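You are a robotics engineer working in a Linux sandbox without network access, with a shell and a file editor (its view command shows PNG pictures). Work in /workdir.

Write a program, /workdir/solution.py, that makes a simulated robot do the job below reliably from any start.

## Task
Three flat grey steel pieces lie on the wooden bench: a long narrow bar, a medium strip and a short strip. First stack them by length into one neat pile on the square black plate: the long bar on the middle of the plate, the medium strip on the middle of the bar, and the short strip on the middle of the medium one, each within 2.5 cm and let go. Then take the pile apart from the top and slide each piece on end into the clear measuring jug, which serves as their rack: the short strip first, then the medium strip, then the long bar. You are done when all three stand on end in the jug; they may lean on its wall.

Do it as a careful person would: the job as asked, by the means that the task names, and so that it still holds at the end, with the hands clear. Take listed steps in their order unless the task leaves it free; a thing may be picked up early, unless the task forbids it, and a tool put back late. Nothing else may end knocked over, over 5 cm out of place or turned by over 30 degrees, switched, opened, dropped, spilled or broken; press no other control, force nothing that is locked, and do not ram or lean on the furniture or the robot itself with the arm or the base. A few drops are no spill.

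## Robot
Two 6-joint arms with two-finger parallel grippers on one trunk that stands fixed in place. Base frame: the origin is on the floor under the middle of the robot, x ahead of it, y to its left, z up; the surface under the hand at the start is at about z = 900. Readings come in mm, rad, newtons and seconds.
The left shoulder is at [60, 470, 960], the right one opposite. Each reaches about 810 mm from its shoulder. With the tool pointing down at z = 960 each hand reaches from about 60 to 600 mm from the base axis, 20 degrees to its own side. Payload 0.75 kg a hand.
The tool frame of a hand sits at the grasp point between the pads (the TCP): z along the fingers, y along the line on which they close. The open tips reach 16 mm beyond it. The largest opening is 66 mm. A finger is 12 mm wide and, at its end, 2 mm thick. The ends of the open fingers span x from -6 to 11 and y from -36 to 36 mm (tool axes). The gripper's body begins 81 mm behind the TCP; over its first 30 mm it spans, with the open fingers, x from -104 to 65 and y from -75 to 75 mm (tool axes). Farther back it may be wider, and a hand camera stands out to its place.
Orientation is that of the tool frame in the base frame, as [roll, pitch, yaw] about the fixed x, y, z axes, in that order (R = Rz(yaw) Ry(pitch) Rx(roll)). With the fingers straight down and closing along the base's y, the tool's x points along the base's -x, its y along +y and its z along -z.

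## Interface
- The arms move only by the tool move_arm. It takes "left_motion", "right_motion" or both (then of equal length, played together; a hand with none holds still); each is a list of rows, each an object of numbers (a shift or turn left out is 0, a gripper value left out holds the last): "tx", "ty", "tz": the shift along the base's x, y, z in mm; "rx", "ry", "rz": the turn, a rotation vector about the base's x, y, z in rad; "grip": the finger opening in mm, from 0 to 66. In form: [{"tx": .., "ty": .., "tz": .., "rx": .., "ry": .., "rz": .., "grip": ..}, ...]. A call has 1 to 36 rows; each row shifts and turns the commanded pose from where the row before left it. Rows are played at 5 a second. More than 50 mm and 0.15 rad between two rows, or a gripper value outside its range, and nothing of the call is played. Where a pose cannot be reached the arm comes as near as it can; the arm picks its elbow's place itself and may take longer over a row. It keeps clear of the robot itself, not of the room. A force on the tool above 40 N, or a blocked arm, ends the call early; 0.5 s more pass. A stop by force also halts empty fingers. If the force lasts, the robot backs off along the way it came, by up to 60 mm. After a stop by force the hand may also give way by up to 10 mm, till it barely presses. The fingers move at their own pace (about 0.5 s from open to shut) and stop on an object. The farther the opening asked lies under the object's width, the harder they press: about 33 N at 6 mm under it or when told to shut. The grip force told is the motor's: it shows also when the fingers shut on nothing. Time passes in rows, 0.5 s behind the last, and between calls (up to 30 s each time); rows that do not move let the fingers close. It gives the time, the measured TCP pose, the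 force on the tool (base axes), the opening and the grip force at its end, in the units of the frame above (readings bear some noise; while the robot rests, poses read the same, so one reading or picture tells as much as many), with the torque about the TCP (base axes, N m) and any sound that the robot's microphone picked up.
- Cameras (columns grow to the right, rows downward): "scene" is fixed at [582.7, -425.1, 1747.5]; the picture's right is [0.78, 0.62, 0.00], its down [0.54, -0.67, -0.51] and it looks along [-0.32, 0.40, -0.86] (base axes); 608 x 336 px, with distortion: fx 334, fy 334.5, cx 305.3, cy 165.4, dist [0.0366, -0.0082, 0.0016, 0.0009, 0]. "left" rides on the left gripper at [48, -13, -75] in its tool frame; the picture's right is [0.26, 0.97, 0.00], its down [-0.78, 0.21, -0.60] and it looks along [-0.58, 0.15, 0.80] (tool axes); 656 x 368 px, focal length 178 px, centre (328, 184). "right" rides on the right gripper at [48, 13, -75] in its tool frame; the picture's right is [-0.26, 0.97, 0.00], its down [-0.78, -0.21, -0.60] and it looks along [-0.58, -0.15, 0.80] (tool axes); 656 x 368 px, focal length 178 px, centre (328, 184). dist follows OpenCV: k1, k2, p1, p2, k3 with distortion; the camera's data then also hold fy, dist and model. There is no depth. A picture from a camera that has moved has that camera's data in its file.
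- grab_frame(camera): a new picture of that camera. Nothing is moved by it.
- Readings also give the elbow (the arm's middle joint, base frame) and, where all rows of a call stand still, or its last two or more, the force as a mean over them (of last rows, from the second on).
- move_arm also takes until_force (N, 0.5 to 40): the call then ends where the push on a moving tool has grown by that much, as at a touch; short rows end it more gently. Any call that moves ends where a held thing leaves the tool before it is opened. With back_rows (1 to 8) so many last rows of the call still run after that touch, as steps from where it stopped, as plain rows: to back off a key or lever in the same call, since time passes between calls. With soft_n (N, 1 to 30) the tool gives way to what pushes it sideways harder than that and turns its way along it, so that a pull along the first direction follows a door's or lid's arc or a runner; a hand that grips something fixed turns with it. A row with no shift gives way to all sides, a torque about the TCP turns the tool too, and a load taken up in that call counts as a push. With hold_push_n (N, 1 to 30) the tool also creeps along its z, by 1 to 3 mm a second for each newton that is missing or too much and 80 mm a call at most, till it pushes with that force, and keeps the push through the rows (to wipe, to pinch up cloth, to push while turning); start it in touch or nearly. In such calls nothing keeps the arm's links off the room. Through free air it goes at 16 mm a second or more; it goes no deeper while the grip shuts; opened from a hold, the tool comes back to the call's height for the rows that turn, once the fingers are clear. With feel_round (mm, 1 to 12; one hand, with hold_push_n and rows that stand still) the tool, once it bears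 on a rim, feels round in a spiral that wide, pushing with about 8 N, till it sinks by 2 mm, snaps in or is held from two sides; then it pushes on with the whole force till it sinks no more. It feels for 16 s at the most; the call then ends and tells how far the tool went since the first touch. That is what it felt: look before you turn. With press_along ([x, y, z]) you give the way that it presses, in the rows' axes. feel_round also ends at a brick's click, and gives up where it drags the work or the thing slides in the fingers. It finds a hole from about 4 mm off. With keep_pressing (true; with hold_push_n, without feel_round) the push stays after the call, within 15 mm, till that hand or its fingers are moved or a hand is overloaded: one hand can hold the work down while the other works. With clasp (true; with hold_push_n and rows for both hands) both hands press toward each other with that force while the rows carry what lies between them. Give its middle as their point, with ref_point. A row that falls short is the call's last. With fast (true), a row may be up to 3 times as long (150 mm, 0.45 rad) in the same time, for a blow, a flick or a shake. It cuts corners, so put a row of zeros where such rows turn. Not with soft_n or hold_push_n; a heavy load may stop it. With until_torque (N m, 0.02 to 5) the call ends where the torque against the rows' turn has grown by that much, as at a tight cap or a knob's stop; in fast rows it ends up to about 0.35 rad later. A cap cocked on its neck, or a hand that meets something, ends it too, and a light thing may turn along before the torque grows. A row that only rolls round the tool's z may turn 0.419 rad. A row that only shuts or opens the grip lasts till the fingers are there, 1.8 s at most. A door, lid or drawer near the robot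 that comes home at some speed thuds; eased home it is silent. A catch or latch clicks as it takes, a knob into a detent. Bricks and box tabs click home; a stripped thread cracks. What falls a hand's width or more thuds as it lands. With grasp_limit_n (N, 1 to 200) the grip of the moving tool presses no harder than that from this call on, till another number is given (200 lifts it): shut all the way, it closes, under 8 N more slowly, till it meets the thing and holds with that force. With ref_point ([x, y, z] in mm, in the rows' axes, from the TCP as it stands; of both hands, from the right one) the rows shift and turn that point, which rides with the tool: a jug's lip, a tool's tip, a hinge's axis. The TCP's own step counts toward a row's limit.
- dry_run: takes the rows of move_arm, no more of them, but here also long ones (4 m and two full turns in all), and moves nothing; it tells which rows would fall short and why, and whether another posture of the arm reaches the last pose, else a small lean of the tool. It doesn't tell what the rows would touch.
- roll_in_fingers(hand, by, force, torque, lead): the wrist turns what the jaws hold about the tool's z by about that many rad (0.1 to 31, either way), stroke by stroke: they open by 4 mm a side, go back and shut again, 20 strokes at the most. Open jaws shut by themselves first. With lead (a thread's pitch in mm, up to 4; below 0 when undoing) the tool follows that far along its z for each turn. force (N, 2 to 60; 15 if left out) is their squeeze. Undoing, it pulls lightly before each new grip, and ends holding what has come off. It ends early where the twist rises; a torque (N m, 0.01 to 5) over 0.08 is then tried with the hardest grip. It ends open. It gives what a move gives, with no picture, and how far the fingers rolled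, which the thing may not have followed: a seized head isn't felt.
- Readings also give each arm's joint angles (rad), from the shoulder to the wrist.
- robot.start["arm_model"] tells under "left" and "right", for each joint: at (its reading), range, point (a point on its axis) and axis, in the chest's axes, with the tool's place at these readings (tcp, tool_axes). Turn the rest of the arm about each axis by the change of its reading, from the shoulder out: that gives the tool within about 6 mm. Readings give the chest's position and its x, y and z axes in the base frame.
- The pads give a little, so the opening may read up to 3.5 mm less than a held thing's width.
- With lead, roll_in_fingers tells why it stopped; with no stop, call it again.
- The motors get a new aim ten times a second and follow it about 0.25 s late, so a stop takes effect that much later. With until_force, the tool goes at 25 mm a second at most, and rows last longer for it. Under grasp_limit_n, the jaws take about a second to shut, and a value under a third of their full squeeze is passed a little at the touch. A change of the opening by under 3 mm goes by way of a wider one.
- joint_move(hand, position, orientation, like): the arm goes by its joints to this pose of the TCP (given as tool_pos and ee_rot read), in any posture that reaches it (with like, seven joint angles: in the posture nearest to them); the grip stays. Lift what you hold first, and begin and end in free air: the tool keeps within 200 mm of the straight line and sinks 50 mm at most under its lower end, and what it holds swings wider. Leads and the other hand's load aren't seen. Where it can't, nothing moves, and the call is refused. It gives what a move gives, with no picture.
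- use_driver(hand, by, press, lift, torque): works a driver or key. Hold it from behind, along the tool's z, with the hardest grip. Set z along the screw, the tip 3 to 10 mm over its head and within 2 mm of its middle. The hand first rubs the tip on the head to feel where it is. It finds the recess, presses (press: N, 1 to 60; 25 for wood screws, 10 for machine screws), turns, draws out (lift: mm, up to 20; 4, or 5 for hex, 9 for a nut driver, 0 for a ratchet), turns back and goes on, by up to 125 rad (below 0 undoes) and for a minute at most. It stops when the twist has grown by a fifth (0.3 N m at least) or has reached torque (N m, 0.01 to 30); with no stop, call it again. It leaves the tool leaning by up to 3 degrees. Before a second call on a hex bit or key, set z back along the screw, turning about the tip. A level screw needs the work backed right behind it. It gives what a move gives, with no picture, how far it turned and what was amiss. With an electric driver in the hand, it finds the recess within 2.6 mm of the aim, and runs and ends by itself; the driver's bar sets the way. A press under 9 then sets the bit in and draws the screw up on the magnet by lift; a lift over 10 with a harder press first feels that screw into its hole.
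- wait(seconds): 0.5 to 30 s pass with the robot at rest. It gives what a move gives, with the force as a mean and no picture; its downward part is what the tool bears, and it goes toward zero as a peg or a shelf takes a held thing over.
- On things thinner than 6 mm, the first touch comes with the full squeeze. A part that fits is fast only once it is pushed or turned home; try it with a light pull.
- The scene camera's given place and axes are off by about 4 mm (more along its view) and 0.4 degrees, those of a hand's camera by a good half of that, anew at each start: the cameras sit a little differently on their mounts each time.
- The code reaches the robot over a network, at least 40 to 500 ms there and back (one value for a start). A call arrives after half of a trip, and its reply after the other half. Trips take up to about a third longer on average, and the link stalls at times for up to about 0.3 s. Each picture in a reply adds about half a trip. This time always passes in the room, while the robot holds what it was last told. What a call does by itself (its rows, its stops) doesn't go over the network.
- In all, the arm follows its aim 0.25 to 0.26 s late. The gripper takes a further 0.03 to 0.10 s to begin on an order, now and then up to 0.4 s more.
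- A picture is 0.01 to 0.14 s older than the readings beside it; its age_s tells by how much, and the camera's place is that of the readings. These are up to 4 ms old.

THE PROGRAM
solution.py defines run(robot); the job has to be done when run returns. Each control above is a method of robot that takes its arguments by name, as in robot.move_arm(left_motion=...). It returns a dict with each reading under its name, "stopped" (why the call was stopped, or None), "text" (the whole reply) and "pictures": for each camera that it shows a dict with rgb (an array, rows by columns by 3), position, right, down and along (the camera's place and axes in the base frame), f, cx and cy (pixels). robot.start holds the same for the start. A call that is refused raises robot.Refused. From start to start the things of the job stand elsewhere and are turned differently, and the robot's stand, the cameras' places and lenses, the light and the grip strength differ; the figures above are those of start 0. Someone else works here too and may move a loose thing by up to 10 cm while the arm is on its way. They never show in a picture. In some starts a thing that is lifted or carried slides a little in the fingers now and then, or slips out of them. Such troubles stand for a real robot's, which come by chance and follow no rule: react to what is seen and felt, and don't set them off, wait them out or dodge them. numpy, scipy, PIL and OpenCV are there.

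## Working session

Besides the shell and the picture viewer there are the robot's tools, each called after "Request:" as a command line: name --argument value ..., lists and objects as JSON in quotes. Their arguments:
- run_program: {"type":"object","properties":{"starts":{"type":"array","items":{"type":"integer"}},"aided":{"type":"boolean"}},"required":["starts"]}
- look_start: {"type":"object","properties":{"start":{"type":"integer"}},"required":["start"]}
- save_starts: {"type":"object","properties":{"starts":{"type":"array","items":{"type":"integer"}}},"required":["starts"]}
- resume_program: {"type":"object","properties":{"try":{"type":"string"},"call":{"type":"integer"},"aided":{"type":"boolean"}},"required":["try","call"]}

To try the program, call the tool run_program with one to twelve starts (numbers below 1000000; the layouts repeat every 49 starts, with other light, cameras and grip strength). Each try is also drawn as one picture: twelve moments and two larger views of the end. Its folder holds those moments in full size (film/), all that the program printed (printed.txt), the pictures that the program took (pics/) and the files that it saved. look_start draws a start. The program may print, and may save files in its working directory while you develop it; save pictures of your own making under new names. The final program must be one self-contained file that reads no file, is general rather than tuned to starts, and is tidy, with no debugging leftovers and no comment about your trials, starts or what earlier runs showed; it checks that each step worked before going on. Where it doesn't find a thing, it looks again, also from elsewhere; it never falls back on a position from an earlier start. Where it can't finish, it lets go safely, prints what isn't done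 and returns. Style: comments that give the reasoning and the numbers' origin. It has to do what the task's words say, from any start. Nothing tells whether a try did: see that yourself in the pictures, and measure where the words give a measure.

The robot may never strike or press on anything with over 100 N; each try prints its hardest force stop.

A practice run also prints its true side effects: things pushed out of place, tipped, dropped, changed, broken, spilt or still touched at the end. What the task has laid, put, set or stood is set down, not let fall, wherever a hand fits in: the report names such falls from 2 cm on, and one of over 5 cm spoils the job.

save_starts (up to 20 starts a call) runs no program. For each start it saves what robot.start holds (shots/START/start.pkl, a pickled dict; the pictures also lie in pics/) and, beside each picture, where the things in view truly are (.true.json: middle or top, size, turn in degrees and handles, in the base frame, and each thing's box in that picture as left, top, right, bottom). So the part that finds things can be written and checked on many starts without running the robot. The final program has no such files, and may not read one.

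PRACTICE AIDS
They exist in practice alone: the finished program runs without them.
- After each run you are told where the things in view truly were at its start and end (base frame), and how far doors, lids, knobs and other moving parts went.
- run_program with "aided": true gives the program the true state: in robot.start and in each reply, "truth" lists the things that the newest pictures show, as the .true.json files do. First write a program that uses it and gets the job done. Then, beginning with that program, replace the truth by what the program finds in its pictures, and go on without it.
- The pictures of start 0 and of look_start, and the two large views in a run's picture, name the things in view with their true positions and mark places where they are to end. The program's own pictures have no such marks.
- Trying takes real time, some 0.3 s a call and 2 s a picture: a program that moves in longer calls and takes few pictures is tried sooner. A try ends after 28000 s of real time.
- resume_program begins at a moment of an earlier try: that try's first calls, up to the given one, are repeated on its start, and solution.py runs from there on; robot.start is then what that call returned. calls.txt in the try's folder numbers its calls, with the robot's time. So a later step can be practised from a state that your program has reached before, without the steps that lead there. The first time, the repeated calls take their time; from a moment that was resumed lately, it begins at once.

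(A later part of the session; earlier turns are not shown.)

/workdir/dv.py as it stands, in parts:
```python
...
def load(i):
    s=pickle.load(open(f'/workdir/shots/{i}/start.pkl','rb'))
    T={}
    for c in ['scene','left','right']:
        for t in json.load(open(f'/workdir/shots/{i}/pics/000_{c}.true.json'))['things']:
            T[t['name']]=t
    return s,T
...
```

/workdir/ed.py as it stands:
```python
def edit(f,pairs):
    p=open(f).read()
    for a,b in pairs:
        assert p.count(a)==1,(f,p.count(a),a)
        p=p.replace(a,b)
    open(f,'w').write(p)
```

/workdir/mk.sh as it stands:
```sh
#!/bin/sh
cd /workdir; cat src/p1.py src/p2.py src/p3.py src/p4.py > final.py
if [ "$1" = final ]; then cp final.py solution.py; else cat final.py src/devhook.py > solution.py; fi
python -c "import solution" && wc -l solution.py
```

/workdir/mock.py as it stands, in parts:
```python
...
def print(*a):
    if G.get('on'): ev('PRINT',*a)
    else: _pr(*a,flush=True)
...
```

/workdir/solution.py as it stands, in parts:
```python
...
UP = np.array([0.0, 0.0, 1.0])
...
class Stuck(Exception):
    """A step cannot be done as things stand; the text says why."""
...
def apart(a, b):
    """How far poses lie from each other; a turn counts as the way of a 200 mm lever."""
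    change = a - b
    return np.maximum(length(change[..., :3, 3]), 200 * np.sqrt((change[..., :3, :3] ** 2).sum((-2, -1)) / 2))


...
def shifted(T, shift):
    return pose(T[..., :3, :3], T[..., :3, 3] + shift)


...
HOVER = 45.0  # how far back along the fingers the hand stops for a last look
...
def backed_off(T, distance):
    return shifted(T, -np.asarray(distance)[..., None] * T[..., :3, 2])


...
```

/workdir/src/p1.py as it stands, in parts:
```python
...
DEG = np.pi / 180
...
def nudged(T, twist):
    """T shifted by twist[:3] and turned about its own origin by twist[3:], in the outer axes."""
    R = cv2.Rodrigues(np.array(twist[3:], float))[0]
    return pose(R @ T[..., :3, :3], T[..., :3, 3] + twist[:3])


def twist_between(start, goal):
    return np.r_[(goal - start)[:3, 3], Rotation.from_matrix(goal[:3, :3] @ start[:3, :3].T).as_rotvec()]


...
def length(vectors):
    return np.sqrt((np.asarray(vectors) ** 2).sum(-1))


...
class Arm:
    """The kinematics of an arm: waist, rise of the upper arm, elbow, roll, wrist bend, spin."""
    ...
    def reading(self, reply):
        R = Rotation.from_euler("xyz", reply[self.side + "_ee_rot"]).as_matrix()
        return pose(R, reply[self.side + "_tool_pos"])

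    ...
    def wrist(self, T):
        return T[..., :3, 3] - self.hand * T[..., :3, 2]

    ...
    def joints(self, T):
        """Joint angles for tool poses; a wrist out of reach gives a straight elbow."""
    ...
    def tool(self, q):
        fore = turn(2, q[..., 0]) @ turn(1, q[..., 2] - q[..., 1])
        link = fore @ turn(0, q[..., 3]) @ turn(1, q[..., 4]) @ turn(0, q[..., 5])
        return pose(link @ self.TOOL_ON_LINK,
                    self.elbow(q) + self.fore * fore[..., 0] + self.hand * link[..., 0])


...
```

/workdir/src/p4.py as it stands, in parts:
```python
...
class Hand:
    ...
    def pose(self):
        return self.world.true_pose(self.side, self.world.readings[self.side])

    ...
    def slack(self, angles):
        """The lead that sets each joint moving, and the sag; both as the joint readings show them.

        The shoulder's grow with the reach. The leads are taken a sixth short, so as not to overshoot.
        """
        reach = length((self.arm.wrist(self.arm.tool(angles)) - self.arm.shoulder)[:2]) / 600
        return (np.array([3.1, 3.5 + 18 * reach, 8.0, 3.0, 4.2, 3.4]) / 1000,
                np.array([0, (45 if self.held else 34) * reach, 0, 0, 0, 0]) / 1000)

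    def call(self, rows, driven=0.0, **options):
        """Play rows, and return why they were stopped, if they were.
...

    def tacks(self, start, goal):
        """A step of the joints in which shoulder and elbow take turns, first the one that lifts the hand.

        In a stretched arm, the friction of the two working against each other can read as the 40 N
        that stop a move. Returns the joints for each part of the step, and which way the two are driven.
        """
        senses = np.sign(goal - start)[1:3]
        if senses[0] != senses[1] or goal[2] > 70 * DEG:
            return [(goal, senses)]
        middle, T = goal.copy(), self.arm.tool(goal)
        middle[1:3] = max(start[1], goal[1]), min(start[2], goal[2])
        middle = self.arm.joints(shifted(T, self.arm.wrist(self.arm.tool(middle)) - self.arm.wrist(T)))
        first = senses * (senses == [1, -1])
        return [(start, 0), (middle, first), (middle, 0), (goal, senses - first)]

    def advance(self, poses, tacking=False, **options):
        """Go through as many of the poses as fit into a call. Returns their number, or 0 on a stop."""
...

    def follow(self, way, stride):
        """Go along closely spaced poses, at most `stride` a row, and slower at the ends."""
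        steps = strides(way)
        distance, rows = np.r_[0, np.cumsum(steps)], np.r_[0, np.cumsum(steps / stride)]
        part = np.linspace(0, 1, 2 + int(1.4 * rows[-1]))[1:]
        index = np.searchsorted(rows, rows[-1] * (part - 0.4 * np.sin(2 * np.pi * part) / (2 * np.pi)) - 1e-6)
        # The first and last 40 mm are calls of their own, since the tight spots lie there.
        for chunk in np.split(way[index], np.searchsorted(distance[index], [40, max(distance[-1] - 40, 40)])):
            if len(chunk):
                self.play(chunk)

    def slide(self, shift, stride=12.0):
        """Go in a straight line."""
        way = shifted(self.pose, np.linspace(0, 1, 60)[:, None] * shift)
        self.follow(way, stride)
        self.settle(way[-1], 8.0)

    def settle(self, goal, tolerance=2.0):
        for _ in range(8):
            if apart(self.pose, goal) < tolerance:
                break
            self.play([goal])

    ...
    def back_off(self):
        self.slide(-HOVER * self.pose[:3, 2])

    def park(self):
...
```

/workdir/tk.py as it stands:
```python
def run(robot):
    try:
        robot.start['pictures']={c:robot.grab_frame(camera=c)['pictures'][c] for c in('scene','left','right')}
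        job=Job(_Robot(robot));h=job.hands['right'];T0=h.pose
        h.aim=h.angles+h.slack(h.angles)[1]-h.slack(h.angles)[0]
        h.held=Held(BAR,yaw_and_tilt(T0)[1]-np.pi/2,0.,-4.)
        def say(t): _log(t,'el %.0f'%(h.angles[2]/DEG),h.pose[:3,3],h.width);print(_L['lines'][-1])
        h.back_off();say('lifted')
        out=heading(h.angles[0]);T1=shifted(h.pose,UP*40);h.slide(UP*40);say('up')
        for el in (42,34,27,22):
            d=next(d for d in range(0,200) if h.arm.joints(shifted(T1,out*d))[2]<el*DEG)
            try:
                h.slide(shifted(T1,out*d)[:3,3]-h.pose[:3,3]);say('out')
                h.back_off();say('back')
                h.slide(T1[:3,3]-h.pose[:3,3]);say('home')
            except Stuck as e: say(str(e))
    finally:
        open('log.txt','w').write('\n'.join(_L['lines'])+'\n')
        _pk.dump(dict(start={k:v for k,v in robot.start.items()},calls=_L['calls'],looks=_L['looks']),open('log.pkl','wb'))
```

```bash
cd /workdir; export OMP_NUM_THREADS=1; cat > t22.py <<'E'
import sys,pickle,glob,re
exec(open('src/p1.py').read());np.set_printoptions(precision=1,suppress=True,linewidth=220)
def tau(arm,r,h):
    q=arm.joints(arm.reading(r));T=arm.tool(q);W=np.r_[np.array(r[h+'_contact_force'])/1000,r[h+'_wrist_torque']]
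    return q,np.array([twist_between(T,arm.tool(q+1e-5*e))@W/1e-5 for e in np.eye(6)])
if __name__=='__main__':
  d=sys.argv[1];h=sys.argv[2];L=pickle.load(open('runs/'+d+'/log.pkl','rb'));arm=Arm(h,L['start']);q0=arm.joints(arm.reading(L['start']))
  for i,(k,kw,r) in enumerate(L['calls']):
    if h+'_tool_pos' not in r: continue
    q,t=tau(arm,r,h)
    if int(sys.argv[3])<=i+1<=int(sys.argv[4]) and (h+'_motion' in kw):
        U=arm.tool(q0)
        for x in kw[h+'_motion']: U=nudged(U,np.array([x.get(c,0) for c in('tx','ty','tz','rx','ry','rz')]))
        print(i+1,'el %.0f z %.0f'%(q[2]/DEG,r[h+'_tool_pos'][2]),'cmd',np.round((arm.joints(U)-q0)[1:3]*1000),'dq',np.round((q-q0)[1:3]*1000),'tau',t[[1,2,4]],'F',r[h+'_contact_force'],'held' if r[h+'_finger_force']>5 else '','STOP' if r['stopped'] else '')
    q0=q
E
python t22.py 020_start17 right 27 66;python t22.py 020_start17 right 478 484; python t22.py 020_start17 right 530 572
```

```text
30 el 82 z 1170 cmd [-53.  12.] dq [-33.   5.] tau [ 1.8 -2.2  0. ] F [-0.9, -2.0, 7.9]  
31 el 73 z 976 cmd [-768. -176.] dq [-775. -163.] tau [-1.1  5.4  3.6] F [-15.9, -7.9, -1.8]  
32 el 68 z 950 cmd [-127.  -75.] dq [-132.  -87.] tau [-0.5  5.3  3.8] F [-17.6, -10.1, 0.0]  
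34 el 70 z 944 cmd [55. 52.] dq [ 3. 29.] tau [-0.4 -5.3 -3.5] F [20.4, 11.9, -0.8]  
35 el 70 z 951 cmd [17.  7.] dq [20. 12.] tau [-1.1 -4.4 -3.2] F [18.1, 12.0, -1.9]  
36 el 70 z 952 cmd [-0.  0.] dq [2. 2.] tau [-0.6 -5.  -3.4] F [19.3, 11.2, -1.0]  
37 el 69 z 945 cmd [-73. -50.] dq [-30. -24.] tau [-1.2  5.4  3.5] F [-16.9, -8.8, -1.0]  
38 el 68 z 935 cmd [-32. -24.] dq [-31. -20.] tau [-0.7  5.3  3.6] F [-17.3, -9.2, 0.2]  
39 el 66 z 926 cmd [-39. -32.] dq [-35. -28.] tau [-0.6  5.   3.3] F [-17.9, -7.7, 0.7]  
40 el 65 z 922 cmd [-13. -11.] dq [-16. -19.] tau [-0.7  5.4  3.3] F [-19.2, -10.6, -0.3]  
41 el 66 z 922 cmd [-5. 14.] dq [-0.  6.] tau [ 4.4 -3.9 -1.1] F [4.2, 3.0, 7.4]  
42 el 65 z 918 cmd [ -7. -15.] dq [-5. -2.] tau [-0.2  4.8  3. ] F [-17.7, -10.8, 0.4]  
43 el 64 z 918 cmd [-14. -14.] dq [-12. -20.] tau [1.3 5.  3.6] F [-23.5, -9.4, 4.2]  
44 el 65 z 918 cmd [-3. 21.] dq [-2.  6.] tau [ 7.7 -7.3 -2.6] F [8.2, 8.2, 12.6]  
45 el 65 z 918 cmd [ 4. -5.] dq [1. 2.] tau [ 5.6 -4.6 -1.8] F [2.3, 4.6, 8.6]  
47 el 65 z 918 cmd [0. 0.] dq [ 1. -1.] tau [ 5.1 -4.8 -1.9] F [5.8, 3.6, 8.0] held 
48 el 69 z 927 cmd [138.  76.] dq [71. 77.] tau [-4.7 -3.1 -3.8] F [22.6, 11.5, -9.9] held 
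49 el 70 z 954 cmd [58. 27.] dq [55. 14.] tau [-4.2 -3.3 -3.7] F [22.1, 11.4, -7.9] held 
50 el 74 z 956 cmd [60. 79.] dq [62. 82.] tau [-4.2 -3.2 -2.9] F [21.4, 12.8, -6.8] held 
51 el 68 z 971 cmd [ -81. -132.] dq [ -29. -111.] tau [-4.   8.1  4.2] F [-18.3, -12.9, -7.8] held 
52 el 57 z 954 cmd [-153. -198.] dq [-155. -191.] tau [-4.9  8.9  5. ] F [-22.0, -13.8, -7.3] held 
55 el 54 z 944 cmd [-44. -48.] dq [-44. -47.] tau [-4.7  8.9  4.9] F [-23.1, -16.6, -7.2] held 
56 el 52 z 934 cmd [-42. -41.] dq [-44. -44.] tau [-5.3  9.   5.4] F [-22.2, -15.9, -6.5] held 
57 el 50 z 925 cmd [-33. -33.] dq [-31. -26.] tau [-4.8  8.9  5.5] F [-23.8, -15.1, -5.1] held 
58 el 49 z 923 cmd [-17. -23.] dq [-20. -29.] tau [-5.3  9.2  5.3] F [-25.0, -18.0, -6.8] held 
59 el 48 z 922 cmd [-6. -4.] dq [-11. -15.] tau [-4.2  7.8  4.8] F [-21.6, -15.0, -4.6] held 
60 el 49 z 920 cmd [12. 26.] dq [ 3. 15.] tau [ 3.8 -7.1 -4. ] F [21.5, 13.2, 5.0] held 
61 el 49 z 920 cmd [-13. -12.] dq [1. 2.] tau [ 1.5 -1.5 -1. ] F [2.5, -0.3, 1.3] held 
62 el 49 z 920 cmd [-4. -7.] dq [-1. -7.] tau [-0.8  1.5  0.5] F [-6.1, -2.3, -1.9] held 
63 el 48 z 920 cmd [ 4. -7.] dq [ 0. -5.] tau [-2.5  4.   2.1] F [-12.1, -7.1, -3.8] held 
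64 el 48 z 920 cmd [0. 0.] dq [ 0. -0.] tau [0.2 0.6 0.5] F [-4.0, -0.1, 0.5]  
65 el 55 z 945 cmd [139. 125.] dq [109. 111.] tau [ 0.1 -5.6 -4.3] F [20.3, 15.7, -1.1]  
66 el 56 z 955 cmd [38. 36.] dq [35. 29.] tau [-0.8 -5.4 -4.3] F [22.5, 14.5, -2.1]  
478 el 45 z 925 cmd [-16. -19.] dq [-18. -26.] tau [-2.2  6.7  4.6] F [-23.4, -15.8, -1.9]  
479 el 45 z 923 cmd [-5. -2.] dq [-3. -1.] tau [0.1 3.9 3.4] F [-17.2, -11.2, 1.9]  
480 el 44 z 921 cmd [-9. -9.] dq [-12. -16.] tau [-2.3  6.8  4.6] F [-24.2, -16.8, -2.2]  
482 el 44 z 921 cmd [-0.  0.] dq [-3. -5.] tau [2.1 0.7 1.5] F [-7.6, -5.8, 4.6] held 
483 el 52 z 923 cmd [161. 139.] dq [ 83. 131.] tau [-1.8  2.4  1.1] F [-5.2, -4.5, -3.0] held STOP
530 el 45 z 921 cmd [19. 26.] dq [ 4. 14.] tau [ 5.5 -7.7 -4.2] F [19.3, 12.3, 7.7]  
532 el 45 z 921 cmd [0. 0.] dq [ 0. -1.] tau [ 0.6 -1.1 -0.9] F [2.3, 2.0, 0.2] held 
533 el 52 z 923 cmd [140. 104.] dq [ 72. 108.] tau [-0.7  0.5  0.1] F [0.4, -1.4, -1.2] held STOP
535 el 51 z 922 cmd [35.  9.] dq [-1.  1.] tau [-1.5 -4.3 -3.8] F [21.2, 14.5, -3.4] held 
536 el 51 z 922 cmd [111.  26.] dq [2. 0.] tau [-2.6  4.7  2.6] F [-12.8, -9.3, -4.0] held STOP
538 el 52 z 922 cmd [70. 40.] dq [5. 9.] tau [-1.4  2.3  1.2] F [-5.6, -4.7, -2.2] held STOP
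540 el 52 z 922 cmd [66. 32.] dq [ 8. 11.] tau [-2.1 -5.6 -5. ] F [27.2, 18.8, -4.8] held 
541 el 53 z 925 cmd [97.  6.] dq [6. 2.] tau [ 0.4 -1.5 -1. ] F [4.6, 4.0, 0.4] held STOP
543 el 53 z 922 cmd [97.  9.] dq [0. 2.] tau [-1.1  1.7  1.1] F [-4.3, -2.0, -1.2] held STOP
545 el 53 z 922 cmd [96.  2.] dq [4. 4.] tau [-2.5  4.   2.1] F [-10.0, -7.2, -3.9] held STOP
547 el 52 z 927 cmd [92. -2.] dq [ -0. -12.] tau [-11.2   4.3  -0.3] F [11.4, 6.6, -18.5] held 
548 el 52 z 929 cmd [55. 14.] dq [ 2. -1.] tau [-1.5  1.5  0.5] F [-2.3, -2.7, -2.9] held STOP
550 el 52 z 928 cmd [49. 21.] dq [1. 1.] tau [-1.1  1.7  1. ] F [-4.1, -2.2, -1.4] held STOP
552 el 53 z 926 cmd [89.  5.] dq [-1.  4.] tau [-1.1  1.7  0.9] F [-4.3, -2.5, -1.8] held STOP
554 el 52 z 930 cmd [89. -9.] dq [ -1. -21.] tau [-11.    3.5  -1.1] F [12.9, 8.5, -18.9] held 
555 el 52 z 931 cmd [50. 23.] dq [ 1. -2.] tau [-2.9  5.1  2.9] F [-13.4, -9.3, -4.5] held STOP
557 el 53 z 930 cmd [46. 21.] dq [6. 9.] tau [-1.5 -4.4 -3.7] F [21.5, 14.2, -2.9] held 
558 el 53 z 933 cmd [ 80. -17.] dq [ 4. -2.] tau [-3.3  5.   2.6] F [-12.6, -7.2, -5.3] held STOP
560 el 52 z 934 cmd [79. -5.] dq [  0. -16.] tau [-11.2   4.6  -0.4] F [9.6, 5.4, -19.0] held 
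561 el 52 z 936 cmd [39. 25.] dq [1. 0.] tau [-0.6  0.3  0. ] F [0.4, -0.7, -1.1] held STOP
563 el 53 z 933 cmd [37. 22.] dq [ 8. 21.] tau [-1.7 -4.  -3.5] F [20.8, 13.2, -3.1] held 
564 el 52 z 947 cmd [ 69. -28.] dq [  2. -33.] tau [-12.    3.   -1.8] F [17.3, 12.9, -20.0] held 
565 el 52 z 945 cmd [26. 33.] dq [-1. -0.] tau [-5.5  8.8  4.9] F [-20.8, -15.1, -8.7] held STOP
567 el 53 z 936 cmd [27. 32.] dq [ 4. 32.] tau [-0.3 -4.1 -3.1] F [17.7, 11.1, -0.6] held 
568 el 51 z 961 cmd [ 64. -29.] dq [ 16. -41.] tau [-10.    5.8   1. ] F [1.7, 1.9, -16.5] held 
569 el 53 z 965 cmd [18. 56.] dq [30. 42.] tau [-3.3 -4.5 -4.5] F [25.3, 18.8, -4.5] held 
570 el 57 z 956 cmd [ 9. 56.] dq [24. 64.] tau [-3.8 -3.1 -4.2] F [18.4, 15.7, -7.0] held 
571 el 55 z 966 cmd [-45. -38.] dq [ -3. -34.] tau [-5.   8.7  4.9] F [-18.0, -18.1, -9.4] held 
572 el 56 z 948 cmd [-23.  25.] dq [-21.  17.] tau [ 1.  -1.3 -0.4] F [2.8, 2.4, 2.2] held 
```

```bash
cd /workdir; export OMP_NUM_THREADS=1; cat > t23.py <<'E'
import sys,pickle,glob,re
exec(open('src/p1.py').read());np.set_printoptions(precision=1,suppress=True,linewidth=220)
# absolute aim from the start (until the first stop): lead = aim - q for calls that end with the joint moving
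for d in sorted(glob.glob('runs/*/log.pkl')):
    if not 17<=int(d[5:8])<=20: continue
    L=pickle.load(open(d,'rb'));out=[]
    for h in('left','right'):
        arm=Arm(h,L['start']);U=arm.reading(L['start']);q0=arm.joints(U);rec=[]
        for i,(k,kw,r) in enumerate(L['calls']):
            if h+'_motion' not in kw: continue
            if r['stopped']: break
            Q=[arm.joints(U)]
            for x in kw[h+'_motion']: U=nudged(U,np.array([x.get(c,0) for c in('tx','ty','tz','rx','ry','rz')]));Q.append(arm.joints(U))
            T=arm.reading(r);q=arm.joints(T);last=(Q[-1]-Q[-2])*1000;dq=(q-q0)*1000;q0=q;reach=length((arm.wrist(T)-arm.shoulder)[:2])/600
            if abs(dq[1])>15 and last[1]*dq[1]>0 and abs(last[1])>3 and T[2,3]>942 and len(Q)<6: rec.append((reach,np.sign(dq[1]),r[h+'_finger_force']>5 and r[h+'_gripper_width']>20,(Q[-1]-q)[1]*1000,T[2,3]))
        R=np.array(rec,float)
        if len(R)<15: continue
        A=np.c_[np.ones(len(R)),R[:,0],R[:,0]*R[:,2],R[:,1],R[:,1]*R[:,0],R[:,1]*R[:,0]*R[:,2]];reg=np.diag([0,0,.1,.1,0,.1])
        c=np.linalg.lstsq(np.r_[A,reg],np.r_[R[:,3],np.zeros(6)],rcond=None)[0]
        print(d[5:-8],h[0],len(R),int(R[:,2].sum()),'sag',c[:3],'band',c[3:],'band@.9 %.0f held %.0f'%(c[3]+.9*c[4],c[3]+.9*(c[4]+c[5])),'rms %.1f'%np.std(A@c-R[:,3]))
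E
python t23.py
```

```text
017_start0 l 17 2 sag [ -8.3  28.4 -13. ] band [-18.2  57.8 -13. ] band@.9 34 held 22 rms 10.8
017_start0 r 44 17 sag [-11.1  24.7  17.1] band [14.4  5.5  9.5] band@.9 19 held 28 rms 5.9
017_start17 l 31 12 sag [ 28.4 -24.3   7.8] band [ 6.4 19.9  1.3] band@.9 24 held 26 rms 6.9
017_start17 r 49 19 sag [-9.3 34.7 17.5] band [ 9.4 15.   9.4] band@.9 23 held 31 rms 4.8
017_start32 l 86 56 sag [ 22.6 -18.4  11.2] band [ 8.8 10.3  8.9] band@.9 18 held 26 rms 10.7
017_start32 r 81 31 sag [ 3.2 15.4 14.4] band [ 9.3 16.4  4.4] band@.9 24 held 28 rms 4.1
017_start6 l 18 3 sag [14.  -7.4 -2.3] band [ 6.7 19.3  2.5] band@.9 24 held 26 rms 4.9
017_start6 r 25 7 sag [ 15.6 -19.3   0.4] band [ 12.3  14.2 -14.1] band@.9 25 held 12 rms 7.7
018_start1 l 65 39 sag [-6.1 27.4 20.9] band [ 5.3 23.4  1.6] band@.9 26 held 28 rms 7.6
018_start1 r 28 7 sag [ 24.9 -27.5   8.8] band [  2.7  31.  -23.2] band@.9 31 held 10 rms 9.2
018_start17 l 23 3 sag [ 21.1 -12.8   4.1] band [ 7.5 17.2 12.4] band@.9 23 held 34 rms 6.1
018_start17 r 43 16 sag [-3.7 22.6 20.1] band [ 8.  16.5  8.2] band@.9 23 held 30 rms 3.7
018_start41 l 52 25 sag [ 23.9 -22.   17.9] band [  4.7  31.8 -10.7] band@.9 33 held 24 rms 9.6
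018_start41 r 44 12 sag [-4.7 23.1 16.1] band [ 1.5 25.1  3.4] band@.9 24 held 27 rms 3.3
018_start6 l 66 35 sag [12.   2.  20.3] band [10.2 13.9  7.8] band@.9 23 held 30 rms 8.3
018_start6 r 81 33 sag [ 6.8  2.3 14. ] band [ 7.4 17.   4.2] band@.9 23 held 26 rms 7.9
019_start41 l 18 0 sag [7.3 8.7 0. ] band [-6.7 42.   0. ] band@.9 31 held 31 rms 11.5
019_start41 r 41 9 sag [-20.7  51.8  21.2] band [ 1.7 26.1  7. ] band@.9 25 held 31 rms 6.6
020_start17 l 70 46 sag [ 31.3 -18.6  29. ] band [15.   8.5  7.7] band@.9 23 held 30 rms 12.7
020_start17 r 61 19 sag [-6.5 29.2 18.5] band [ 6.9 19.5  4.8] band@.9 24 held 29 rms 5.7
020_start36 r 101 56 sag [ 5.5  6.3 15.4] band [ 4.5 21.6 -3.5] band@.9 24 held 21 rms 5.9
020_start38 l 76 0 sag [11.8  0.  -0. ] band [-12.3  46.    0. ] band@.9 29 held 29 rms 7.2
020_start38 r 77 0 sag [-4.5 23.6 -0. ] band [ 0.9 25.9  0. ] band@.9 24 held 24 rms 4.3
020_start41 l 82 51 sag [ 20.3 -10.9  21.8] band [ 3.4 32.5 -1.3] band@.9 33 held 32 rms 7.8
020_start41 r 78 25 sag [-7.5 31.4 13.5] band [ 5.3 17.7  5.8] band@.9 21 held 26 rms 3.8
```

```bash
cd /workdir; export OMP_NUM_THREADS=1; cat > e17.py <<'E'
from ed import edit
s=open('src/p4.py').read()
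a=s.index('    def tacks(self');b=s.index('    def follow(self')
new='''    def advance(self, poses, **options):
        """Go through as many of the poses as fit into a call. Returns their number, or 0 on a stop."""
        angles, rows, count = self.angles, [], 0
        lead = self.aim - angles - self.slack(angles)[1]
        for goal in self.world.joints(self.side, np.asarray(poses)):
            if goal[2] < min(16 * DEG, angles[2] - DEG):
                raise Stuck(f"the {self.side} arm does not reach so far")
            band, sag = self.slack(goal)
            # The lead swings over gradually, so that a joint that all but rests is not shaken.
            lead = np.clip(lead + 6 * (goal - angles), -band, band)
            start, angles, self.aim = self.aim, goal, goal + sag + lead
            twist = twist_between(self.arm.tool(start), self.arm.tool(self.aim))
            # A stretched arm turns its joints slowly, or their drag would read as a collision.
            pace = np.interp(goal[2] / DEG, [40, 55, 70], [0.022, 0.05, 0.2])
            parts = 1 + int(min(max(length(twist[:3]) / 45, length(twist[3:]) / 0.14,
                                    np.abs(self.aim - start)[:3].max() / pace), 11))
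            rows += [dict(zip(("tx", "ty", "tz", "rx", "ry", "rz"), (twist / parts).tolist()))] * parts
            count += 1
            if len(rows) > 24:
                break
        stopped = self.call(rows, np.trunc(lead / band), **options)
        return 0 if stopped or apart(self.pose, poses[count - 1]) > 50 else count

    def play(self, poses):
        """Go through the poses.

        Friction alone can stop a stretched arm, which still gains a little each time. So it takes
        six stops to give up.
        """
        poses, stops = np.asarray(poses), 0
        while len(poses):
            count = self.advance(poses)
            if not count:
                stops, count = stops + 1, np.argmin(apart(poses, self.pose))
            if stops == 6:
                raise Stuck(f"the {self.side} arm is blocked")
            poses = poses[count:]

'''
open('src/p4.py','w').write(s[:a]+new+s[b:])
edit('src/p4.py',[
('''        self.slide(-HOVER * self.pose[:3, 2])
''','''        goal = backed_off(self.pose, HOVER)
        if self.held:  # straight up first, or the load would be dragged until the shoulder has taken it up
            self.settle(shifted(self.pose, 16 * UP), 7.0)
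        self.slide((goal - self.pose)[:3, 3])
'''),
('''        The shoulder's grow with the reach.''','''        The shoulder's grow with the reach and the load.'''),
('''3.5 + 18 * reach''','''3.5 + (22 if self.held else 18) * reach'''),
('''(45 if self.held else 34)''','''(49 if self.held else 34)'''),
])
E
python e17.py; ./mk.sh; cat tk.py >> solution.py
```

```text
2193 solution.py
```

Request:
resume_program --try "020_start17" --call 482 --aided true

```text
start 17: the program crashed; ended at 680 s after 17 calls; force stops 6, the hardest at 40 N; side effects: burr bar is still touched; picture: runs/024_start17/film.png
truly, at the start (base frame, mm): sawn flat bar middle [637.0, -246.0, 905.0], turned -180.0 degrees; scaly cover plate middle [612.0, -94.0, 903.0], turned -158.0 degrees; long butt strip middle [562.0, -341.0, 904.0], turned -180.0 degrees; short butt strip middle [607.0, 320.0, 904.0], turned -180.0 degrees; water jug middle [596.0, 189.0, 972.0], turned 170.0 degrees
truly, at the end (base frame, mm): sawn flat bar middle [603.0, -104.0, 911.0], turned -144.0 degrees; scaly cover plate middle [612.0, -94.0, 903.0], turned -159.0 degrees; long butt strip middle [619.0, 185.0, 969.0], turned 151.0 degrees; short butt strip middle [623.0, 186.0, 953.0], turned -36.0 degrees; jug top [612.0, 186.0, 904.0], turned 172.0 degrees; tin of primer middle [800.0, -60.0, 958.0], turned -180.0 degrees; lid middle [800.0, -60.0, 1019.0], turned -180.0 degrees; vice jaw middle [305.0, 720.0, 970.0], slid to -0.0 (shut 0.0, open 80.0); vice screw bar middle [230.0, 720.0, 946.0], turned to -0.0 degrees (shut 0.0, open 200.0); water jug middle [598.0, 189.0, 972.0], turned 172.0 degrees; steel offcut middle [785.0, 137.0, 918.0], turned 30.0 degrees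; steel offcut middle [837.0, 136.0, 918.0], turned -40.0 degrees; scrap dish middle [810.0, 160.0, 921.0], turned -180.0 degrees; steel offcut middle [787.0, 183.0, 918.0], turned -110.0 degrees; steel offcut middle [834.0, 183.0, 918.0], turned -180.0 degrees; sanding block middle [845.0, -450.0, 915.0], turned -180.0 degrees
truly, parts that move: vice jaw slides from 0 (shut) to 80 (open) mm: -0 at the start, -0 to -0 on the way, -0 at the end; vice screw bar turns from 0 (shut) to 200 (open) degrees: -0 at the start, -0 to -0 on the way, -0 at the end
Traceback (most recent call last):
  File "solution.py", line 2201, in run
    h.back_off();say('lifted')
    ~~~~~~~~~~^^
  File "solution.py", line 1549, in back_off
    self.slide((goal - self.pose)[:3, 3])
    ~~~~~~~~~~^^^^^^^^^^^^^^^^^^^^^^^^^^^
  File "solution.py", line 1530, in slide
    self.follow(way, stride)
    ~~~~~~~~~~~^^^^^^^^^^^^^
  File "solution.py", line 1525, in follow
    self.play(chunk)
    ~~~~~~~~~^^^^^^^
  File "solution.py", line 1513, in play
    raise Stuck(f"the {self.side} arm is blocked")
<run_path>.Stuck: the right arm is blocked
```

```bash
cd /workdir; ls; wc -l src/*.py; cat tk.py; cat mk.sh
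```

```text
bak
cl.py
dev
dv.py
e1.py
e10.py
e11.py
e12.py
e13.py
e14.py
e15.py
e16.py
e17.py
e2.py
e3.py
e4.py
e5.py
e6.py
e7.py
e8.py
e9.py
ed.py
exp_common.py
feas.py
ff.py
final.py
fit0.py
fit1.py
fr.py
fr2.py
fr3.py
fr4.py
fr5.py
ft.py
jl.py
kin.py
lg.sh
lk.py
mk.sh
mock.py
mont.py
o1.txt
o2.txt
pics
runs
shots
solution.py
src
start0
t1.py
t10.py
t11.py
t12.py
t13.py
t14.py
t15.py
t16.py
t17.py
t18.py
t19.py
t2.py
t20.py
t21.py
t22.py
t23.py
t3.py
t4.py
t5.py
t6.py
t7.py
t8.py
t9.py
tab.py
tk.py
    83 src/devhook.py
   240 src/p1.py
   671 src/p2.py
   485 src/p3.py
   714 src/p4.py
  2193 total
def run(robot):
    try:
        robot.start['pictures']={c:robot.grab_frame(camera=c)['pictures'][c] for c in('scene','left','right')}
        job=Job(_Robot(robot));h=job.hands['right'];T0=h.pose
        h.aim=h.angles+h.slack(h.angles)[1]-h.slack(h.angles)[0]
        h.held=Held(BAR,yaw_and_tilt(T0)[1]-np.pi/2,0.,-4.)
        def say(t): _log(t,'el %.0f'%(h.angles[2]/DEG),h.pose[:3,3],h.width);print(_L['lines'][-1])
        h.back_off();say('lifted')
        out=heading(h.angles[0]);T1=shifted(h.pose,UP*40);h.slide(UP*40);say('up')
        for el in (42,34,27,22):
            d=next(d for d in range(0,200) if h.arm.joints(shifted(T1,out*d))[2]<el*DEG)
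            try:
                h.slide(shifted(T1,out*d)[:3,3]-h.pose[:3,3]);say('out')
                h.back_off();say('back')
                h.slide(T1[:3,3]-h.pose[:3,3]);say('home')
            except Stuck as e: say(str(e))
    finally:
        open('log.txt','w').write('\n'.join(_L['lines'])+'\n')
        _pk.dump(dict(start={k:v for k,v in robot.start.items()},calls=_L['calls'],looks=_L['looks']),open('log.pkl','wb'))
#!/bin/sh
cd /workdir; cat src/p1.py src/p2.py src/p3.py src/p4.py > final.py
if [ "$1" = final ]; then cp final.py solution.py; else cat final.py src/devhook.py > solution.py; fi
python -c "import solution" && wc -l solution.py
```

```bash
cd /workdir; cat src/p1.py
```

```text
"""Stack three steel pieces on the plate, then stand them on end in the jug.

Units are mm and rad in the robot's base frame; a pose is a 4 x 4 matrix.

The arms' readings are off by millimetres and degrees, so every picture is used twice: the edges
of the things correct both their places and a model of those errors (class World). All motion is
planned in true poses and turned into readings at the last moment (class Hand).

The pieces are too flat to be gripped from the side and too heavy to be held level by one end.
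So each is pinched near one end, that end is raised, and the piece swivels between the fingertips
under its own weight until it hangs; then it is clamped and lowered to the jug's floor.
"""
import contextlib

import cv2
import numpy as np
from scipy.optimize import least_squares, linprog
from scipy.spatial.transform import Rotation

DEG = np.pi / 180
UP = np.array([0.0, 0.0, 1.0])
BENCH = 900.0
# The part of the bench that is searched (x from, x to, y from, y to): all that the arms can reach.
AREA = (230.0, 740.0, -560.0, 600.0)

BAR, MEDIUM, SHORT, PLATE, JUG = "long bar", "medium strip", "short strip", "plate", "jug"
PIECES = (BAR, MEDIUM, SHORT)
THINGS = PIECES + (PLATE, JUG)
# Length, width and thickness.
SIZE = {BAR: (220, 30, 10), MEDIUM: (150, 50, 8), SHORT: (120, 50, 8), PLATE: (140, 140, 6)}
# The jug is a cone; its handle and its spout stand out on opposite sides.
JUG_FLOOR, JUG_RIM, WATER_LEVEL = 904.0, 1045.0, 968.5
FOOT_RADIUS, RIM_RADIUS, WALL, HANDLE_REACH, SPOUT_REACH = 50.5, 60.0, 2.5, 101.0, 72.0
# The middle line of the handle: radius, height and half its width.
HANDLE = np.array([[68, 1035, 12], [77, 1035, 12], [86, 1032, 11], [93, 1025, 10], [96, 1012, 9], [96, 998, 8],
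                   [96, 984, 8], [96, 970, 7], [95, 956, 6], [95, 942, 5]], float)
BEARINGS = np.arange(72) * 5 * DEG

OPEN = 66.0
# Cross-sections of a finger: tool z, x from and to, and from and to outward of the pad's plane.
FINGER = np.array([[16, -2, 8, 0, 2], [-20, -12, 16, 1, 17], [-42, -14, 22, 3, 23],
                   [-55, -17, 28, 5, 26], [-70, -17, 24, 5, 26], [-100, -30, 21, 5, 26]], float)
# The outline of an open fingertip as its own camera sees it: tool x, outward of the pad, tool z.
FINGERTIP = np.array([[15.4, 17.2, -20], [8, 2, 16.2], [8, 0, 16.2], [-1.8, 0, 16.2], [-14.3, 3.3, -20]])


class Stuck(Exception):
    """A step cannot be done as things stand; the text says why."""


# ---------------------------------------------------------------------------------- geometry

def turn(axis, angle):
    """Rotation matrices about axis 0, 1 or 2, for any array of angles."""
    angle = np.asarray(angle, float)
    i, j = (axis + 1) % 3, (axis + 2) % 3
    R = np.zeros(angle.shape + (3, 3))
    R[..., axis, axis] = 1
    R[..., i, i] = R[..., j, j] = np.cos(angle)
    R[..., j, i] = np.sin(angle)
    R[..., i, j] = -R[..., j, i]
    return R


def pose(R, p):
    p = np.asarray(p, float)
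    T = np.zeros(np.broadcast_shapes(R.shape[:-2], p.shape[:-1]) + (4, 4))
    T[..., :3, :3], T[..., :3, 3], T[..., 3, 3] = R, p, 1
    return T


def carry(T, points):
    """Points (k, 3) given in the frames T (..., 4, 4), as (..., k, 3) in the outer frame."""
    return points @ np.swapaxes(T[..., :3, :3], -1, -2) + T[..., None, :3, 3]


def nudged(T, twist):
    """T shifted by twist[:3] and turned about its own origin by twist[3:], in the outer axes."""
    R = cv2.Rodrigues(np.array(twist[3:], float))[0]
    return pose(R @ T[..., :3, :3], T[..., :3, 3] + twist[:3])


def twist_between(start, goal):
    return np.r_[(goal - start)[:3, 3], Rotation.from_matrix(goal[:3, :3] @ start[:3, :3].T).as_rotvec()]


def apart(a, b):
    """How far poses lie from each other; a turn counts as the way of a 200 mm lever."""
    change = a - b
    return np.maximum(length(change[..., :3, 3]), 200 * np.sqrt((change[..., :3, :3] ** 2).sum((-2, -1)) / 2))


def strides(T):
    return apart(T[..., 1:, :, :], T[..., :-1, :, :])


def shifted(T, shift):
    return pose(T[..., :3, :3], T[..., :3, 3] + shift)


def heading(yaw):
    yaw = np.asarray(yaw, float)
    return np.stack([np.cos(yaw), np.sin(yaw), 0 * yaw], -1)


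def wrap(angle, period=2 * np.pi):
    return (angle + period / 2) % period - period / 2


def length(vectors):
    return np.sqrt((np.asarray(vectors) ** 2).sum(-1))


def grid(*axes):
    """All combinations of the values given, as one flat array for each axis."""
    return [a.ravel() for a in np.meshgrid(*[np.asarray(a, float) for a in axes], indexing="ij")]


def block(x, y, z, counts=(2, 2, 2)):
    """Points that fill a box given by its three ranges."""
    return np.stack(grid(*[np.linspace(*r, n) for r, n in zip((x, y, z), counts)]), -1)


def body(name, counts=(2, 2, 2), grown=0.0):
    """Points of a flat thing in its own frame, which lies in its middle with x along it."""
    return block(*[(-s / 2 - grown, s / 2 + grown) for s in SIZE[name]], counts)


def hand_pose(point, yaw, tilt, anchor=(0.0, 0.0, 0.0)):
    """The tool pose that has the tool point `anchor` at `point`.

    The fingers close level and across the heading `yaw`; they point down and, by `tilt`, ahead.
    """
    R = turn(2, yaw) @ turn(1, -np.asarray(tilt)) @ np.diag([-1.0, 1.0, -1.0])
    return pose(R, point - (R @ np.asarray(anchor, float)[..., None])[..., 0])


def yaw_and_tilt(T):
    return np.arctan2(-T[..., 0, 1], T[..., 1, 1]), np.arctan2(-T[..., 2, 0], -T[..., 2, 2])


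def finger_sections(opening, side):
    """The corners of one finger's cross-sections, in the tool frame."""
    return np.array([[[x, side * (opening / 2 + y), z] for x in (x0, x1) for y in (y0, y1)]
                     for z, x0, x1, y0, y1 in FINGER])


def tip_height(T):
    """The height of the fingertips' lowest corner."""
    return carry(T, FINGERTIP[2:4])[..., 2].min(-1)


class Arm:
    """The kinematics of an arm: waist, rise of the upper arm, elbow, roll, wrist bend, spin."""

    TOOL_ON_LINK = np.array([[0.0, 0, 1], [0, 1, 0], [-1, 0, 0]])

    def __init__(self, side, start):
        model = start["arm_model"][side]
        points = np.array(model["point"], float)
        self.side = side
        self.shoulder = points[1] + start["chest position"]
        self.upper, self.fore = length(points[3] - points[1]), length(points[5] - points[3])
        self.hand = length(np.array(model["tcp"]) - points[5])
        self.mount = np.linalg.inv(self.reading(start)) @ camera_pose(start["pictures"][side])

    def reading(self, reply):
        R = Rotation.from_euler("xyz", reply[self.side + "_ee_rot"]).as_matrix()
        return pose(R, reply[self.side + "_tool_pos"])

    def bearing(self, point):
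        return np.arctan2(point[..., 1] - self.shoulder[1], point[..., 0] - self.shoulder[0])

    def wrist(self, T):
        return T[..., :3, 3] - self.hand * T[..., :3, 2]

    def elbow(self, q):
        return self.shoulder + self.upper * (turn(2, q[..., 0]) @ turn(1, -q[..., 1]))[..., 0]

    def joints(self, T):
        """Joint angles for tool poses; a wrist out of reach gives a straight elbow."""
        to_wrist = self.wrist(T) - self.shoulder
        span, a, b = length(to_wrist), self.upper, self.fore
        waist = np.arctan2(to_wrist[..., 1], to_wrist[..., 0])
        rise = (np.arcsin(to_wrist[..., 2] / span)
                + np.arccos(np.clip((a * a + span ** 2 - b * b) / (2 * a * span), -1, 1)))
        elbow = np.arccos(np.clip((span ** 2 - a * a - b * b) / (2 * a * b), -1, 1))
        M = turn(1, rise - elbow) @ turn(2, -waist) @ T[..., :3, :3] @ self.TOOL_ON_LINK.T
        return np.stack([waist, rise, elbow, np.arctan2(M[..., 1, 0], -M[..., 2, 0]),
                         np.arccos(np.clip(M[..., 0, 0], -1, 1)),
                         np.arctan2(M[..., 0, 1], M[..., 0, 2])], -1)

    def tool(self, q):
        fore = turn(2, q[..., 0]) @ turn(1, q[..., 2] - q[..., 1])
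        link = fore @ turn(0, q[..., 3]) @ turn(1, q[..., 4]) @ turn(0, q[..., 5])
        return pose(link @ self.TOOL_ON_LINK,
                    self.elbow(q) + self.fore * fore[..., 0] + self.hand * link[..., 0])


def camera_pose(data):
    left, _, right = np.linalg.svd(np.array([data["right"], data["down"], data["along"]], float).T)
    return pose(left @ right, data["position"])


class Held:
    """A piece between the fingertips, which leaves it three freedoms in the pads' plane.

    `swing` is the angle from the fingers' direction to the piece's far end, toward the camera's
    side; `ahead` and `above` place the piece's middle from the fingertips, along it and across it.
    """

    TIPS = np.array([5.0, 0.0, 13.0])

    def __init__(self, name, swing, ahead, above):
        self.name, self.swing, self.ahead, self.above = name, swing, ahead, above
        along = np.stack([np.sin(swing), 0 * swing, np.cos(swing)], -1)
        normal = np.stack([-np.cos(swing), 0 * swing, np.sin(swing)], -1)
        axes = np.stack([along, np.cross(normal, along), normal], -1)
        self.frame = pose(axes, self.TIPS + along * np.asarray(ahead)[..., None]
                          + normal * np.asarray(above)[..., None])

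    @classmethod
    def between(cls, name, tool, piece):
        """The hold of fingers at the pose `tool` on a piece at the pose `piece`."""
        relative = np.linalg.inv(tool) @ piece
        along = relative[:3, 0] * np.sign(relative[1, 1])
        offset = relative[:3, 3] - cls.TIPS
        return cls(name, np.arctan2(along[0], along[2]), offset @ along, offset @ relative[:3, 2])

    def swung(self, swing):
        return Held(self.name, swing, self.ahead, self.above)

    @property
    def hangs(self):
        return self.ahead > 20 and self.swing > -40 * DEG

    @property
    def foot(self):
        """The middle of the far end, in the tool frame."""
        return self.frame[:3, 3] + self.frame[:3, 0] * SIZE[self.name][0] / 2
```

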